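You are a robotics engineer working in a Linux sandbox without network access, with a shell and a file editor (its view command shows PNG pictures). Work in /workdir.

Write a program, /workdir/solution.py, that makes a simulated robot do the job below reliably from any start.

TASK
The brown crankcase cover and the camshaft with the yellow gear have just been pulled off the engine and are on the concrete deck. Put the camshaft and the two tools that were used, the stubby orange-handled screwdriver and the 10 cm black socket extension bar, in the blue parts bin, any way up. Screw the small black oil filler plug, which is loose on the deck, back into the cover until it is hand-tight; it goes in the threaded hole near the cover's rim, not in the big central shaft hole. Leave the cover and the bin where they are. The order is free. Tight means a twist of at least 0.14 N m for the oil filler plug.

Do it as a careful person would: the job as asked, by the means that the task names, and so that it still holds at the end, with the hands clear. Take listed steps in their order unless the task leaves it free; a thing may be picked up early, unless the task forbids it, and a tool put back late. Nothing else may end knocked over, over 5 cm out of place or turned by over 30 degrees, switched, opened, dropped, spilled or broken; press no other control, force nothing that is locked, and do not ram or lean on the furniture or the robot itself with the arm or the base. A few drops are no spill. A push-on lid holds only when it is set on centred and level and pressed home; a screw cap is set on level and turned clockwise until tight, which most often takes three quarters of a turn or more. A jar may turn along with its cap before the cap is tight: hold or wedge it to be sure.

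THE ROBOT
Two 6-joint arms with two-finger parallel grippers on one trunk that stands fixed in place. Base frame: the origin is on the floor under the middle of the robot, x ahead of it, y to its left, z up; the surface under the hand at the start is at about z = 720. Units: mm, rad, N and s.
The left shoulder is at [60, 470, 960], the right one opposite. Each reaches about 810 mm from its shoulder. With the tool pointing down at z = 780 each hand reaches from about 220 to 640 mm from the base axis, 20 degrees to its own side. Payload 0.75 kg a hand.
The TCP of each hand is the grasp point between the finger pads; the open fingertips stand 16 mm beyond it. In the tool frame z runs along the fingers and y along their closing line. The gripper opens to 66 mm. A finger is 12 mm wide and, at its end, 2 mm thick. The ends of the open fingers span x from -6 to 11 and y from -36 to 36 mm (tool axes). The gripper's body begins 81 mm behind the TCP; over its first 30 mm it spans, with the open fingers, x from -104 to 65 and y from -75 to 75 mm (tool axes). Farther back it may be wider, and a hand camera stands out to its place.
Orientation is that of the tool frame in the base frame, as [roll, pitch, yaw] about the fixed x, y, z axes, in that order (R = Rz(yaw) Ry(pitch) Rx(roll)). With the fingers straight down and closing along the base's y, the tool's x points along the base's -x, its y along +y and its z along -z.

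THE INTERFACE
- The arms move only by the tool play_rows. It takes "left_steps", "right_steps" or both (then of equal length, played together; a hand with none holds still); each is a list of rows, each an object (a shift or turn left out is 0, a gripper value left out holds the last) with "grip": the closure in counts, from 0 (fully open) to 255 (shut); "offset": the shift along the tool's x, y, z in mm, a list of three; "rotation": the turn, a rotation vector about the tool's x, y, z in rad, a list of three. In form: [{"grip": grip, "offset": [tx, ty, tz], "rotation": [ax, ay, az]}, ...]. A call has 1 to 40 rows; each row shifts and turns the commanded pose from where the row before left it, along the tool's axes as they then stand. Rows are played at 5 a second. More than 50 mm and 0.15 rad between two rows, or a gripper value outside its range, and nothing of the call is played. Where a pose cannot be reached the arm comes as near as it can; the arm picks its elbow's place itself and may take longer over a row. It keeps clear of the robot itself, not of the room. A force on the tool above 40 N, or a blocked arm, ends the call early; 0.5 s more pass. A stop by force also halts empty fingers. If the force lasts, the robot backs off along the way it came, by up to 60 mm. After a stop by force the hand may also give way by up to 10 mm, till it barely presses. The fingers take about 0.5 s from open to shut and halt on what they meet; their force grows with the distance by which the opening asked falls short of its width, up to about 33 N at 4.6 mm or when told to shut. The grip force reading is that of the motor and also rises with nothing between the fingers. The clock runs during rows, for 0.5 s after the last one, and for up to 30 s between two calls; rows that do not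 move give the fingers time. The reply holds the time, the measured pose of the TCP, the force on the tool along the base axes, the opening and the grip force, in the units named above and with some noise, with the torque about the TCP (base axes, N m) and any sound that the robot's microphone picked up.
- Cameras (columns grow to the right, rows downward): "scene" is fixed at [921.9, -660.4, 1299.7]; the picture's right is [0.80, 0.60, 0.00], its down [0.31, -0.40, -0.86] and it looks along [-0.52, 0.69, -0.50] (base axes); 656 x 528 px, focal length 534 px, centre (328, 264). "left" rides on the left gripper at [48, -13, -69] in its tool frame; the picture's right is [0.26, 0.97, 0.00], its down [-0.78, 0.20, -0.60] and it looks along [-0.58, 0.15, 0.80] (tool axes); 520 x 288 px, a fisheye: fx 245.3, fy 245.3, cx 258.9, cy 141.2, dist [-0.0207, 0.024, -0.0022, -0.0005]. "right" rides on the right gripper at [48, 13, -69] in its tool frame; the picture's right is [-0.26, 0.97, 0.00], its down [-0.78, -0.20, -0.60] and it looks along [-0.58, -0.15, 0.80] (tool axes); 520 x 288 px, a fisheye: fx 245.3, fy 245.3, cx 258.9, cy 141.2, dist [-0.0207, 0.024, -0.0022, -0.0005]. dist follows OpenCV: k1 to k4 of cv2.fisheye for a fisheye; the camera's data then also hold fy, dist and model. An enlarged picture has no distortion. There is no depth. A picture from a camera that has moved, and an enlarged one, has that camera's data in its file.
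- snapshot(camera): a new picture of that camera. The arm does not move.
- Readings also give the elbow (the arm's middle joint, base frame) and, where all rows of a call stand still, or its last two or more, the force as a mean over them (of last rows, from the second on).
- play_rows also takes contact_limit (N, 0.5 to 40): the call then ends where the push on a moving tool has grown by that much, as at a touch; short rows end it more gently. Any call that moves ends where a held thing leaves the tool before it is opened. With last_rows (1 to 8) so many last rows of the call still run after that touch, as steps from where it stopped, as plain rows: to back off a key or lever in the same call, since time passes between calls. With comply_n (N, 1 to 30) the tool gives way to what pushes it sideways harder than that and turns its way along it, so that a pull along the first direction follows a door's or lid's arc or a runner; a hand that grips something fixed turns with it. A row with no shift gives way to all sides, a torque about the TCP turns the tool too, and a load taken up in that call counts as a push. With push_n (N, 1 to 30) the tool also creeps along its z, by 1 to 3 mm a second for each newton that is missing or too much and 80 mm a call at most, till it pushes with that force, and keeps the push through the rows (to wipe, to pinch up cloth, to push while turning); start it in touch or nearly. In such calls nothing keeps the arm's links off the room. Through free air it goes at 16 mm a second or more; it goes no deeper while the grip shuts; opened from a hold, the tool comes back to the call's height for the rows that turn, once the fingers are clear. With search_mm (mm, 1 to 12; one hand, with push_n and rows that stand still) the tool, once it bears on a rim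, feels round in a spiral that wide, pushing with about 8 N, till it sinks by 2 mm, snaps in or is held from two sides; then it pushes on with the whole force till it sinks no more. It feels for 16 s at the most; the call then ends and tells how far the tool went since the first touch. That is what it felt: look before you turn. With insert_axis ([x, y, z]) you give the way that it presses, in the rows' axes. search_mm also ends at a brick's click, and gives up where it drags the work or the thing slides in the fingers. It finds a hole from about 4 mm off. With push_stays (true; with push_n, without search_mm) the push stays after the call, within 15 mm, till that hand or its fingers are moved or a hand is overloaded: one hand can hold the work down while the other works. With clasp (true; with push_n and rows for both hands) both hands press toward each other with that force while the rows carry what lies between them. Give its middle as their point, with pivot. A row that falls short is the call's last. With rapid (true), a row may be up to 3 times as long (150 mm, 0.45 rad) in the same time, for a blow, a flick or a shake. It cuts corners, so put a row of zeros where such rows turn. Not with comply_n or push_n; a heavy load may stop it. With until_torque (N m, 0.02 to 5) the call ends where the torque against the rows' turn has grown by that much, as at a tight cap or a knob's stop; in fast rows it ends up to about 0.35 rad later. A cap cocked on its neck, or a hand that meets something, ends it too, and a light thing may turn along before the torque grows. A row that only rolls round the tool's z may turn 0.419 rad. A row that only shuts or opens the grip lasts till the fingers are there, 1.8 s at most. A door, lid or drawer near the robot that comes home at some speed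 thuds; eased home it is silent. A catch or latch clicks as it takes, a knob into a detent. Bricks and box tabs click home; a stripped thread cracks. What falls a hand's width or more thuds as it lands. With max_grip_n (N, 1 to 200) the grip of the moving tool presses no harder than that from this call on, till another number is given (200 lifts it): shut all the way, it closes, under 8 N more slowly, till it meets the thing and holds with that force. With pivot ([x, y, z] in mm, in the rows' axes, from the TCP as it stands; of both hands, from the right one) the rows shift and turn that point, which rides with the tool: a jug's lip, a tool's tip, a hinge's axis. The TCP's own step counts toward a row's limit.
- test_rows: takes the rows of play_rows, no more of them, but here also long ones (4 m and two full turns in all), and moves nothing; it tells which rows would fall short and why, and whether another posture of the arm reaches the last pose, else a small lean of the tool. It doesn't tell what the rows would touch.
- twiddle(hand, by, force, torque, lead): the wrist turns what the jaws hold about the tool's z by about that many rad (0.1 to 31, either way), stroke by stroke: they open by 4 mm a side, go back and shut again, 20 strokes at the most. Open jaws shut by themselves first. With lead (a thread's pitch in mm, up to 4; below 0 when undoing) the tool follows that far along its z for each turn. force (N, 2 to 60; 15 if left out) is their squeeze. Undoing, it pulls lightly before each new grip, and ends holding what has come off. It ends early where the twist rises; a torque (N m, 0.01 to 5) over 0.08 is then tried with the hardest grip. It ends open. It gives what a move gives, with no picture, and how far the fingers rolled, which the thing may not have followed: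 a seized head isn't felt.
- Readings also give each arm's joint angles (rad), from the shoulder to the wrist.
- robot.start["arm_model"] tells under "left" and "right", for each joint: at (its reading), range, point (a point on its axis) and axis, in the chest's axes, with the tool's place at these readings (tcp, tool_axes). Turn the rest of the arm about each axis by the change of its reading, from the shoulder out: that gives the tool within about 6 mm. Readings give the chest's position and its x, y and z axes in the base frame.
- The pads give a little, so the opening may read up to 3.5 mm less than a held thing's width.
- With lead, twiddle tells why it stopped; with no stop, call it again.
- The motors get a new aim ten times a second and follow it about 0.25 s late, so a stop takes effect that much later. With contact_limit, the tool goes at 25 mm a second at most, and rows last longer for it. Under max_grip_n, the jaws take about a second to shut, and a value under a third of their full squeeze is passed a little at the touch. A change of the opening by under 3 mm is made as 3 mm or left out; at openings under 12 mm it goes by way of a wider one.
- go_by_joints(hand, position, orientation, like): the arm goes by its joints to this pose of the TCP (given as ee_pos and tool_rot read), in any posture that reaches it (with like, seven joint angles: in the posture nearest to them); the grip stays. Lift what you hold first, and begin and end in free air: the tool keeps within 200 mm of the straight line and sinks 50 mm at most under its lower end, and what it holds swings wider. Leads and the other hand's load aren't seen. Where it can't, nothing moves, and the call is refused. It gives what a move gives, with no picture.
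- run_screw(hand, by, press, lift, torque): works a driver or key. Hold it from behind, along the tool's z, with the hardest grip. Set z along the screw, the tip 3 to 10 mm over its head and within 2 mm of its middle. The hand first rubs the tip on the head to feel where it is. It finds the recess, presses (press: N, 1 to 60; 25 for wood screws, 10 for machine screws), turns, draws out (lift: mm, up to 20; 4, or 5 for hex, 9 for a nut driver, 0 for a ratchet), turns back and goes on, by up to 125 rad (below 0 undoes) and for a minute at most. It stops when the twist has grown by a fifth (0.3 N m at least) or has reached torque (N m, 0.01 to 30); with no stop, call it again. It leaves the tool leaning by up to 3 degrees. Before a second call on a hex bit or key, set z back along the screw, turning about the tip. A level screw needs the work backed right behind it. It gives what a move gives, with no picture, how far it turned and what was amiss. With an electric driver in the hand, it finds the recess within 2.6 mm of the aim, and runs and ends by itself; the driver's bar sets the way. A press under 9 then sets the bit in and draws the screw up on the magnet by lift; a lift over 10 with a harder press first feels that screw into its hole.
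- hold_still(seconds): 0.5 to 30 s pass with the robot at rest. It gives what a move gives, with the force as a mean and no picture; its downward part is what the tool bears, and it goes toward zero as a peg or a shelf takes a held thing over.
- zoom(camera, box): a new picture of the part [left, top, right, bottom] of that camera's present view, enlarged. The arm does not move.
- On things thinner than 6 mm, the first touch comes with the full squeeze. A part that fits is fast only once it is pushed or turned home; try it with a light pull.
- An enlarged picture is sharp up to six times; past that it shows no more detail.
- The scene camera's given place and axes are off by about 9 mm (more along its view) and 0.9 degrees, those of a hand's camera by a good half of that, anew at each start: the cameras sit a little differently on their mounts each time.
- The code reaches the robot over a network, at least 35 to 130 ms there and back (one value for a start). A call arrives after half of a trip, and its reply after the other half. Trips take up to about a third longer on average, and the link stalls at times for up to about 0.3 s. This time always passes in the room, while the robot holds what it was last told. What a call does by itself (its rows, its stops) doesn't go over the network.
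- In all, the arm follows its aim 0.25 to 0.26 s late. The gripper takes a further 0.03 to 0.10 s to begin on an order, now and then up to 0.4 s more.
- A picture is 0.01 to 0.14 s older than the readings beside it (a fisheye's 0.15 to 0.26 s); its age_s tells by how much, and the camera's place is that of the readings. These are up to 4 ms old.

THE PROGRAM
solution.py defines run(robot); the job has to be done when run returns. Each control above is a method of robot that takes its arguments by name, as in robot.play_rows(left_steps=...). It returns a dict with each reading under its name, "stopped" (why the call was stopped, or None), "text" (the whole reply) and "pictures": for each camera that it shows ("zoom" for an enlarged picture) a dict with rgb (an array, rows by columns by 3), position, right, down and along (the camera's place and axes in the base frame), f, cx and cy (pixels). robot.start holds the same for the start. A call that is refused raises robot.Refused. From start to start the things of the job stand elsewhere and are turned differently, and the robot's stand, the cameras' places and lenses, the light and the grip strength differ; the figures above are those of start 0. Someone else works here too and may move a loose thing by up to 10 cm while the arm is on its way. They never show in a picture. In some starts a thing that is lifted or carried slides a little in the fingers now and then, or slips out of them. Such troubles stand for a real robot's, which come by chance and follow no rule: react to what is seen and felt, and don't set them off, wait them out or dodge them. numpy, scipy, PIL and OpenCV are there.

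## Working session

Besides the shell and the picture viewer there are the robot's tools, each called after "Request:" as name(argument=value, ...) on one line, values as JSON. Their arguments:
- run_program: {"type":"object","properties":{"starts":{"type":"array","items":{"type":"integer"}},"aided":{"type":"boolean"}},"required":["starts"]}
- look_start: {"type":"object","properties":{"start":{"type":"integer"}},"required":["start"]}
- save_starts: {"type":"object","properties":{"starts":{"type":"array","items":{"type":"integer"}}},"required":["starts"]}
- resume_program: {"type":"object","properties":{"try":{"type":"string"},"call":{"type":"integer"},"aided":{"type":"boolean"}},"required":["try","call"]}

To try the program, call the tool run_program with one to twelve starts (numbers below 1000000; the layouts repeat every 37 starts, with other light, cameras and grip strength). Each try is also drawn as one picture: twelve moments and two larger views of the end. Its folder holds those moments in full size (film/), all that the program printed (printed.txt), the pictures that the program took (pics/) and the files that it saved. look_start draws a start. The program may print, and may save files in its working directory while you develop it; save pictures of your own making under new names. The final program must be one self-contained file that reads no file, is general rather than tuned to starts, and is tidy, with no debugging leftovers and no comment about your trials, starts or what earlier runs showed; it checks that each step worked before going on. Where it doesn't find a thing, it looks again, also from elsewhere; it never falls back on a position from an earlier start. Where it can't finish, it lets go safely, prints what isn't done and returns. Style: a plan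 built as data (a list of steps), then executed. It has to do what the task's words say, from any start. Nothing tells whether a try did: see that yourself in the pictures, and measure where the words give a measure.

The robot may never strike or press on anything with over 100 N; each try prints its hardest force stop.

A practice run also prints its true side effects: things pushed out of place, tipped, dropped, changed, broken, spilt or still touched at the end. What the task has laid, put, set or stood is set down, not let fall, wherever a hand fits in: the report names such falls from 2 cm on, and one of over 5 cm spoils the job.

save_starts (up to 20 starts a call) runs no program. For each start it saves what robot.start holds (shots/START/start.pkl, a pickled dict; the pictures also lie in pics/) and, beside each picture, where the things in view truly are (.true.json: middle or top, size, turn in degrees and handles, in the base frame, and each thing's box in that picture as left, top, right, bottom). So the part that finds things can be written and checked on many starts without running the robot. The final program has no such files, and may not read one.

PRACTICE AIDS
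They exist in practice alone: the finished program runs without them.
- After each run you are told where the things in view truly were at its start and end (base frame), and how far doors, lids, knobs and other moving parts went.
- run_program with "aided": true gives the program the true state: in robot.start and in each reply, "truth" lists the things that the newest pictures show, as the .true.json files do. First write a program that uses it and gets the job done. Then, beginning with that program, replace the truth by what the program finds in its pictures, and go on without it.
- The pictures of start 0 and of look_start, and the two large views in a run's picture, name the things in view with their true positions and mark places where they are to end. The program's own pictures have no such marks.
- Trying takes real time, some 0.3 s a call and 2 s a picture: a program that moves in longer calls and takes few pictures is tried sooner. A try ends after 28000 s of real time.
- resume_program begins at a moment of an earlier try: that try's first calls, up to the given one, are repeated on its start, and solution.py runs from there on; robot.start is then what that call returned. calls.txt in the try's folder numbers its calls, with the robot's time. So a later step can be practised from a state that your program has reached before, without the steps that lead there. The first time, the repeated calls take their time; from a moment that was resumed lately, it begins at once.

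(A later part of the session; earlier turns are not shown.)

```bash
cd /workdir && ls && cat b.sh sp.sh && wc -l src/*.py
```

```text
an1.py
an2.py
an3.py
an4.py
an5.py
an6.py
an7.py
an8.py
an9.py
b.sh
dev.py
ed.py
ev.py
lib.py
mont.py
off.py
pics
runs
sfm.py
shots
solution.py
sp.sh
src
src_v1
src_v2
src_v3
start0
t1.py
t10.py
t11.py
t12.py
t13.py
t14.py
t15.py
t16.py
t17.py
t18.py
t19.py
t2.py
t3.py
t4.py
t5.py
t6.py
t7.py
t8.py
t9.py
v
#!/bin/bash
cd /workdir; cat src/[a-h]_*.py src/x_dbg.py src/$1.py > solution.py; python3 -c "import ast;ast.parse(open('solution.py').read())"
#!/bin/bash
# condensed screwing log
sed -n '/engaged/,$p' runs/$1/log.txt | grep -v FORCE | awk '/  spin/{n++; tw=tw" "$6"/"$8; a=$0;next}{if(a){print "   tw/w:" tw; print a;a="";tw=""};print}' | cut -c1-${2:-200} | head -${3:-50}
   274 src/a_geom.py
   231 src/b_arm.py
   167 src/c_vision.py
   164 src/d_things.py
   187 src/e_space.py
   209 src/f_cell.py
   459 src/g_steps.py
    68 src/h_run.py
    29 src/x_cell.py
    81 src/x_dbg.py
    29 src/x_exp1.py
     4 src/x_exp10.py
    14 src/x_exp11.py
     8 src/x_exp12.py
    41 src/x_exp2.py
     8 src/x_exp3.py
    12 src/x_exp4.py
    12 src/x_exp5.py
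     7 src/x_exp6.py
     8 src/x_exp7.py
    25 src/x_exp8.py
    31 src/x_exp9.py
     0 src/x_none.py
    13 src/x_res.py
  2081 total
```

```bash
cd /workdir && cat src/g_steps.py
```

```text
# ---------------------------------------------------------------- picking and placing

def bin_site(cell, thing):
    tub = cell.things["bin"]
    return Site(tub.pose.shifted(BIN_FLOOR * UP), BIN_AREA, (0, 45) if thing.upright else (0, -45), False, tub)


def hole_site(cell, thing):
    cover = cell.things["cover"]
    return Site(cover.pose.shifted(THREAD_START * UP), (0, 0), (0, 0), True, cover)


def deck_site(cell, goal):
    """Free deck from where the arm that is nearest to the goal can take a thing any way round."""
    side = 1 if goal.spot.p[1] > 0 else -1
    return Site(Pose([430, 0, DECK]), (200, 420), (-60, 200 * side), goal.upright, None, cell.deck)


def best_move(cell, thing, site, arms):
    """The best move by any of the arms; it is sought again while no easy one has turned up."""
    near = [arm for arm in arms
            if max(np.linalg.norm((point - arm.shoulder)[:2]) for point in (thing.centre, site.spot.p)) < 790]
    moves = []
    for _ in range(3):
        moves += filter(None, [plan_move(arm, thing, site, cell.bodies(thing)) for arm in near])
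        if any(move.cost < 14 for move in moves):
            break
    return min(moves, key=lambda move: move.cost, default=None)


def hover_for(cell, arm, grasp):
    """A pose short of the grasp, with room round it, from which the camera sees the thing."""
    options = [grasp.shifted(up * UP - back * grasp.R[:, 2])
               for up, back in ((25, 45), (50, 45), (60, 20), (85, 45), (120, 45))]
    options = [pose for pose in options if arm.joints_for(pose) is not None] or options
    return options[np.argmax(np.minimum(cell.room(arm, options), 15))]


def pick(cell, thing, move):
    """Look at the thing from close by, take it and see that it is held."""
    arm, before, width = move.arm, thing.pose, thing.hold.width
    station = before.inverse()(move.grasp([PAD_MIDDLE, 0, 8])) * UP
    cell.make_way(arm)
    arm.grip(max(width + 18, 40))
    cell.travel(arm, hover_for(cell, arm, move.grasp))
    cell.rest()
    if not cell.confirm(thing, [arm.look(thing.centre, thing.radius + 20)]):
        raise Trouble(f"the {thing.name} is no longer where it was")
    swing = 0.0 if thing.hold.spin > 1 else turn_vector(thing.pose.R @ before.R.T)[2]
    grasp = move.grasp.turned(swing * UP, before(station)).shifted(thing.pose(station) - before(station))
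    arm.grip(width + 18)
    arm.follow([grasp.shifted(32 * UP), grasp.shifted(20 * UP)])
    arm.settle(grasp.shifted(20 * UP), 2.5, tries=3)
    arm.follow([grasp], pace=6)
    arm.settle(grasp, 1.5)
    trace("at grasp", arm.hand, arm.pose.p - grasp.p, "lean", np.degrees(np.arccos(-grasp.R[2, 2])).round())
    arm.grip(0)
    if abs(arm.opening - width) > 5:
        thing.lost = True
        arm.grip(width + 18)
        raise Trouble(f"the fingers did not close on the {thing.name} as planned")
    held = arm.pose.inverse() @ thing.pose
    arm.load, arm.held = thing, held.shifted(held(station) * (0, -1, 0))
    arm.follow([grasp.shifted(30 * UP)], pace=8)
    cell.check_load(arm)


def mouth_of(holder):
    """The layer, middle and radius of what takes a thing: the bin, or the cover's filler hole."""
    points = holder.pose(np.vstack(holder.layers[0][1]))
    return holder.layers[:1], points.mean(0), np.linalg.norm(points - points.mean(0), axis=1).max()


def glance(cell, arm, holder):
    """Tell whether the holder is in its place, as far as the hand sees it from where it is."""
    layers, middle, radius = mouth_of(holder)
    views = [arm.look(middle, radius + 15)]
    return not in_view(views, layers, holder.pose) or cell.confirm(holder, views, layers)


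def sight(cell, arm, holder):
    """Measure the holder's place from several sides."""
    for _ in range(2):
        layers, middle, radius = mouth_of(holder)
        if cell.confirm(holder, cell.views_of(arm, middle, radius + 7, 70 + 0.55 * radius, 3), layers):
            return
        cell.find(holder)
    raise Trouble(f"the {holder.name} could not be measured")


def carry_over(cell, arm, site_for):
    """Bring the load over its site and give the pose that sets it down, or None if there is none."""
    thing, sighted = arm.load, False
    for _ in range(5):
        site = site_for(cell, thing)
        move = best_move(cell, thing, site, [arm])
        if move is None:
            return None
        cell.travel(arm, move.place.shifted(clearing_height(site) * UP))
        foot = (move.place @ arm.held)(thing.corners)[:, 2].min()
        slid = cell.check_load(arm)
        if site.holder and not sighted and not glance(cell, arm, site.holder):
            sight(cell, arm, site.holder)
            sighted = True
        elif slid < 4:
            sag = foot - (move.place @ arm.held)(thing.corners)[:, 2].min()
            return move.place.shifted(site_for(cell, thing).spot.p - site.spot.p + sag * UP)
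    raise Trouble(f"the {thing.name} keeps sliding in the fingers")


def let_go(cell, arm, place, site):
    """Open the fingers where the load now is and draw the hand up from the place."""
    thing = arm.load
    thing.pose, arm.load = arm.pose @ arm.held, None
    if not thing.upright:
        thing.pose = thing.set_down(yaw_turn(heading(thing.pose.R[:, 2])) @ thing.rests[-1].R,
                                    np.r_[thing.centre[:2], site.spot.p[2]])
    arm.grip(arm.opening + 13)
    cell.rest()
    arm.follow([place.shifted(25 * UP)], pace=8, free=False)
    arm.follow([place.shifted(clearing_height(site) * UP)])


def set_down(cell, arm, place, site):
    """Lower the load till it bears on the site, as far as the hand has room, and let go of it."""
    spare = Space(cell.bodies()).hand_gaps(place, arm.opening + 13).min() - LEAST_ROOM
    arm.follow([place.shifted(15 * UP)], pace=15)
    arm.settle(place.shifted(15 * UP), 2.5, tries=3)
    arm.follow([place.shifted(-np.clip(spare, 1, 2 if arm.load.upright else 6) * UP)], pace=4, free=False)
    trace("at place", arm.pose.p - place.p, "spare", round(spare), "lean", np.degrees(np.arccos(-place.R[2, 2])).round(), "foot, middle", (place @ arm.held)(arm.load.corners)[:, 2].min().round() - site.spot.p[2].round(), (place @ arm.held)(arm.load.middle)[2].round() - site.spot.p[2].round())
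    let_go(cell, arm, place, site)


def put_on_deck(cell, arm, site):
    thing, place = arm.load, carry_over(cell, arm, lambda *_: site)
    if place is None:
        raise Trouble(f"no free place for the {thing.name}")
    set_down(cell, arm, place, site)
    cell.find(thing)


def bring(cell, thing, site_for):
    """Take the thing over its site, by way of the deck if no one grip will do.

    Gives the arm and the pose that sets the thing down.
    """
    for _ in range(3):
        arm = next((arm for arm in cell.arms if arm.load is thing), None)
        site = site_for(cell, thing)
        direct = thing.upright or not site.upright
        if arm is None:
            move = best_move(cell, thing, site, cell.arms) if direct else None
            direct, move = bool(move), move or best_move(cell, thing, deck_site(cell, site), cell.arms)
            if move is None:
                raise Trouble(f"no hand can take the {thing.name} where it lies")
            arm = move.arm
            pick(cell, thing, move)
        cell.make_way(arm)
        place = carry_over(cell, arm, site_for) if direct else None
        if place:
            return arm, place
        put_on_deck(cell, arm, deck_site(cell, site))
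    raise Trouble(f"no way was found to take the {thing.name} to its place")


# ---------------------------------------------------------------- screwing

# The plug's foot enters the hole by one edge, is pushed to the wall and righted. For each stage:
# its tilt, its place toward the low edge and over the rim, and the pace.
ENTRY = [(0.21, -2.5, 6, 8), (0.21, -2.5, -1, 2), (0.21, 4, -4, 1.5), (0.0, 0, -10, 5)]
ENTRY_WAYS = np.radians([90, -90, 135, -135, 180, 45, -45, 0])
ROLL_END, ROLL_STEP = 2.95, 0.22
LIGHT_SQUEEZE, STALL_TWIST = 6, 0.31
TIGHT_TWIST, STEADY_TWIST = 0.33, 0.24
SEATED = 2.0


def enter_hole(cell, arm, place, way):
    """Slip the held plug into the hole with its low edge this way; gives the last pose if it went in."""
    foot, rim = arm.held.p, cell.things["cover"].pose(BOSS_TOP * UP)
    upright = place.turned(cross((place @ arm.held).R[:, 2], UP), place(foot))
    low, space = level(heading(place.R[:, 2]) + way), Space(cell.bodies())
    give = (np.linalg.norm((rim - arm.shoulder)[:2]) / 170) ** 2   # the arm is stiff near its base

    def pose_for(tilt, along, up):
        spot = rim + along * low + up * UP
        return upright.shifted(spot - upright(foot)).turned(tilt * cross(UP, low), spot)

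    def height():
        return arm.pose(foot)[2] - rim[2]

    poses = [pose_for(*stage[:3]) for stage in ENTRY]
    if any(arm.joints_for(pose, extra=-0.1) is None or space.hand_gaps(pose, arm.opening).min() < 3 for pose in poses):
        return None
    arm.follow(poses[:1], ENTRY[0][3])
    arm.settle(poses[0], 1.0, foot)
    for tilt, along, up, pace in ENTRY[1:] + 4 * ENTRY[-1:]:
        depth = max(up, min(height(), 1) - give)
        arm.follow([pose_for(tilt, along, depth)], pace, free=False)
        trace("  stage", round(depth, 1), arm.pose(foot) - rim, arm.reading("ft_force"))
        if depth == ENTRY[-1][2]:
            break
    trace("entry", np.degrees(way), arm.pose(foot) - rim, "lean", np.degrees(np.arccos(-place.R[2, 2])).round(), truth(cell))
    if height() < -4:
        return poses[-1]
    arm.follow([poses[-1].shifted(32 * UP)], pace=5)
    cell.check_load(arm)
    if not glance(cell, arm, cell.things["cover"]):
        raise Trouble("the filler hole is not where it was")
    return None


def fit_plug(views, plug, cover):
    """The pose of the plug, straight or askew in the hole, and the share of its head's outline found."""
    head = [(colour, parts[1:]) for colour, parts in plug.layers]

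    def best_fit(height, tilts, freedom):
        return max((fit_outline(views, head, Pose(cover.pose(height * UP), turn(tilt) @ yaw_turn(yaw)),
                                [6, 6, 4, freedom, freedom, 0.5], 7)
                    for tilt in tilts for yaw in np.arange(0, np.pi, 0.4)), key=lambda fit: fit[1])

    straight = best_fit(THREAD_END + 2, [np.zeros(3)], 0.01)
    if straight[1] > 0.85:
        return straight
    askew = best_fit(BOSS_TOP - 5, [0.3 * level(way) for way in np.arange(4) * np.pi / 2], 0.2)
    trace("  askew", round(straight[1], 2), round(askew[1], 2), np.degrees(np.arccos(askew[0].R[2, 2])).round())
    return askew if askew[1] > straight[1] + 0.08 else straight


def plug_in_hole(cell):
    plug = cell.things["plug"]
    place = cell.things["cover"].pose.inverse()(plug.pose.p)
    return (not plug.lost and plug.pose.R[2, 2] > 0.99 and np.hypot(*place[:2]) < 5
            and THREAD_END - 4 < place[2] < (THREAD_START + BOSS_TOP) / 2)


def sight_plug(cell, arm):
    """Look for the plug at the hole; tells whether it stands straight in it."""
    plug, cover = cell.things["plug"], cell.things["cover"]
    for again in (False, True):
        if again:
            cell.find(cover)
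        views = cell.views_of(arm, cover.pose((BOSS_TOP + 15) * UP), 24, 70, 3, slant=0.65)
        pose, share = fit_plug(views, plug, cover)
        trace("plug", round(share, 2), "yaw", np.degrees(heading(pose.R[:, 0])).round(), pose.p - cover.pose.p - THREAD_END * UP, truth(cell))
        plug.lost = share < 0.65
        if not plug.lost:
            plug.pose = pose
            if pose.R[2, 2] > 0.99 and pose.p[2] < cover.pose.p[2] + THREAD_START + 3:
                cover.pose = cover.pose.shifted((pose.p - cover.pose.p) * (1, 1, 0))
            break
    return plug_in_hole(cell)


def straddle(plug, lean, lean_to, depth, height):
    """Tool pose astride the tab: its axis crosses the plug's at a height over the flange."""
    z = pointing_down(plug.pose.p, 0.0, lean, lean_to).R[:, 2]
    y = unit(cross(plug.pose.R[:, 0], z))
    y = y * np.sign(cross(y, z) @ -level(lean_to))
    return Pose(plug.pose((FLANGE_TOP + height) * UP) + (depth - FINGER_END) * z, np.c_[cross(y, z), y, z])


def drawn_back(tool):
    return tool.shifted(-24 * tool.R[:, 2])


def span_on_tab(tool):
    """The opening that the tab takes up; it grows as the closing line slants."""
    return TAB_THICKNESS + 1.5 + 12 * abs(tool.R[2, 1])


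def engage(cell, arm, tool, force):
    """Slip the fingers over the tab and shut them."""
    cell.make_way(arm)
    arm.grip(span_on_tab(tool) + 12)
    cell.travel(arm, drawn_back(tool))
    arm.settle(drawn_back(tool), 2.0, tries=3)
    cell.things["plug"].lost = True
    arm.follow([tool], pace=5)
    arm.settle(tool, 1.0, (0, 0, 12), tries=5)
    trace("engaged", arm.pose([0, 0, 12]) - tool([0, 0, 12]), "lean", np.degrees(np.arccos(min(1, -tool.R[2, 2]))).round(), "skew", round(tool.R[2, 1], 2))
    arm.bear_down(0.35)
    arm.grip(0, force)


def disengage(cell, arm):
    """Let go of the tab, draw back and see that the plug stands in its hole."""
    arm.grip(max(span_on_tab(arm.pose), arm.opening) + 9)
    if arm.adrift:
        arm.jump(arm.q)
    arm.follow([drawn_back(arm.pose)], pace=6, free=False)
    if not sight_plug(cell, arm):
        raise Trouble("the plug has come out of its hole")


def room_on_tab(space, tools):
    return min(space.hand_gaps(tool, span_on_tab(tool) + 2, landing=0.0).min() for tool in tools)


def wrist_rolls(cell, arm):
    """Ways to roll the wrist astride the tab by up to half a turn: each one's cost and joint angles.

    A roll ends where the next one can start with the closing line level.
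    """
    plug, clockwise = cell.things["plug"], -arm.side * ROLL_JOINT
    space = Space(cell.bodies(plug))
    for lean, lean_to, flip in itertools.product(np.radians(range(0, 60, 2)), (arm.bearing(plug.centre), np.pi), (0, np.pi)):
        tool = straddle(plug, lean, lean_to, 8.5 - 7.5 * lean, 12 + 2 * lean).nudged([0, 0, 0, 0, 0, flip])
        q = arm.joints_for(tool, extra=0.15)
        if q is not None:
            first = (q @ clockwise + ROLL_END + 0.25) % np.pi - ROLL_END - 0.25
            for start, end, drawback in ((max(first, -ROLL_END), 0.35, 0), (first + np.pi, ROLL_END, 3)):
                angles = np.linspace(start, end, max(int((end - start) / ROLL_STEP) + 2, 1))
                rolls = [q + (angle - q @ clockwise) * clockwise for angle in angles]
                room = room_on_tab(space, map(arm.tool_at, rolls))
                if room > LEAST_ROOM and end - start > 0.3:
                    yield 12 * lean + drawback - min(room, 10), rolls


def best_roll(cell, arms):
    options = [(cost, arm, rolls) for arm in arms for cost, rolls in wrist_rolls(cell, arm)]
    if not options:
        raise Trouble("no hand can get at the plug")
    return min(options, key=lambda option: option[0])[1:]


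def spin_plug(cell, arm):
    """Run the plug in by one roll of the wrist; tells whether it stopped following.

    The fingers squeeze the tab lightly and work as a universal joint, so the hand may lean.
    A plug that stands fast prises them apart.
    """
    plug = cell.things["plug"]
    before, (_, rolls) = plug.pose, best_roll(cell, [arm])
    engage(cell, arm, arm.tool_at(rolls[0]), LIGHT_SQUEEZE)
    tips, twists = arm.pose([0, 0, 12]), [0.0]
    for step in np.diff(rolls, axis=0):
        stopped = arm.play([arm.aim + step / 2, arm.aim + step, arm.aim + step])
        twists.append(arm.twist)
        stalled = arm.opening > span_on_tab(arm.pose) + 2.7 or min(twists[-2:]) > STALL_TWIST
        trace("  spin", round(arm.q[5], 1), "tw", round(arm.twist, 2), "w", round(arm.opening - span_on_tab(arm.pose), 1), arm.pose([0, 0, 12]) - tips, truth(cell))
        if stopped or stalled or arm.opening < 3 or np.linalg.norm(arm.pose([0, 0, 12]) - tips) > 8:
            break
    rolled = abs((arm.q - rolls[0]) @ ROLL_JOINT)
    disengage(cell, arm)
    return stalled or 0.6 < rolled < 2.5 and abs(wrap(heading(plug.pose.R[:, 0]) - heading(before.R[:, 0]), np.pi)) < 0.15


def firm_grip(cell, arm, stroke):
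    """A tool pose on the tab, as square to it as can be, from which the plug can be turned by the stroke."""
    plug, options = cell.things["plug"], []
    for lean, aside in itertools.product(np.radians(range(0, 64, 3)), np.radians(range(0, 360, 10))):
        lean_to = heading(plug.pose.R[:, 0]) + aside
        skew = abs(straddle(plug, lean, lean_to, 0, 0).R[2, 1])
        tool = straddle(plug, lean, lean_to, 7 - 7 * skew, 3 + 7 * np.cos(lean) + 8.5 * np.sin(lean))
        for tool in (tool, tool.nudged([0, 0, 0, 0, 0, np.pi])):
            ends = (tool, tool.turned(-stroke * UP, plug.pose.p))
            options.append((max(strain(arm, end) for end in ends) + 60 * skew + tool.R[2, 0], ends))
    space = Space(cell.bodies(plug))
    for _, ends in sorted(options, key=lambda option: option[0]):
        if all(arm.joints_for(end, extra=0.15) is not None for end in ends) and room_on_tab(space, ends) > LEAST_ROOM:
            return ends[0]
    raise Trouble(f"the {arm.hand} arm cannot get a firm grip on the plug")


def tighten_plug(cell, arm):
    """Turn the plug a short way about its own axis with the full grip; tells whether it is tight."""
    axis, angles = cell.things["plug"].pose.p, np.radians(np.arange(3, 19, 3))
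    engage(cell, arm, firm_grip(cell, arm, angles[-1]), 200)
    grasp, torques = arm.pose, [0.0]
    for angle in angles:
        arm.follow([grasp.turned(-angle * UP, axis).shifted(-UP)], pace=5, free=False)
        cell.rest()
        torques.append(arm.twist / -grasp.R[2, 2])
        trace("  tighten", np.degrees(angle).round(), np.degrees(turn_vector(arm.pose.R @ grasp.R.T)), "T", round(torques[-1], 2), "M", arm.reading("moment"), "w", arm.opening, truth(cell))
        tight = torques[-1] > TIGHT_TWIST or min(torques[-2:]) > STEADY_TWIST
        if tight:
            print(f"The plug stands fast against {torques[-1]:.2f} N m.")
            break
    disengage(cell, arm)
    return tight


# ---------------------------------------------------------------- steps

def survey(cell):
    """Calibrate both arms on the deck's texture and find the things."""
    views = cell.sweep(SURVEY)
    errors = calibrate({arm.hand: arm.chain for arm in cell.arms}, views)
    for arm in cell.arms:
        arm.errors = errors[arm.hand]
    for poses in ([], FURTHER_SURVEY):
        views += cell.sweep(poses)
        if all([cell.recognise(thing, views) for thing in cell.things.values() if thing.lost]):
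            break
    feet = np.vstack([thing.pose(thing.corners) for thing in cell.things.values() if thing.pose] or [NOTHING])
    if len(feet):
        cell.deck = ConvexHull(feet[feet[:, 2] < DECK + 10, :2]).equations + (0, 0, 25)


def make_sure_of(cell, *names):
    for name in names:
        if cell.things[name].lost:
            cell.find(cell.things[name])


def put_in_bin(cell, name):
    make_sure_of(cell, "bin", name)
    thing = cell.things[name]
    if cell.in_bin(thing):
        return
    arm, place = bring(cell, thing, bin_site)
    set_down(cell, arm, place, bin_site(cell, thing))
    if not cell.look_in_bin(thing):
        cell.recognise(thing, cell.sweep(SURVEY[::2]))
    if not cell.in_bin(thing):
        raise Trouble(f"the {name} did not stay in the bin")


def insert_plug(cell):
    plug, cover = cell.things["plug"], cell.things["cover"]
    make_sure_of(cell, "cover")
    holder = next((arm for arm in cell.arms if arm.load is plug), None)
    at_hole = plug.pose and not holder and np.linalg.norm((plug.centre - cover.pose.p)[:2]) < 50
    if at_hole and (plug_in_hole(cell) or sight_plug(cell, cell.nearest_arm(cover.pose.p))):
        return
    if plug.lost or not at_hole:
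        make_sure_of(cell, "plug")
        sight(cell, holder or cell.nearest_arm(cover.pose.p), cover)
    arm, place = bring(cell, plug, hole_site)
    for way in ENTRY_WAYS:
        home = enter_hole(cell, arm, place, way)
        if home:
            let_go(cell, arm, home, hole_site(cell, plug))
            if not sight_plug(cell, arm):
                raise Trouble("the plug does not stand straight in its hole")
            return
    raise Trouble("the plug did not go into its hole")


def screw_plug(cell):
    insert_plug(cell)
    plug, cover = cell.things["plug"], cell.things["cover"]
    arm, _ = best_roll(cell, cell.arms)
    if arm is not cell.nearest_arm(plug.centre) and not sight_plug(cell, arm):
        raise Trouble("the plug is not in its hole")
    for _ in range(12):
        if spin_plug(cell, arm) and tighten_plug(cell, arm):
            if plug.pose.p[2] > cover.pose.p[2] + THREAD_END + SEATED:
                raise Trouble("the plug binds before it is seated")
            return
    raise Trouble("the plug did not come tight")


def clear_hands(cell):
    for arm in cell.arms:
        cell.park(arm)
```

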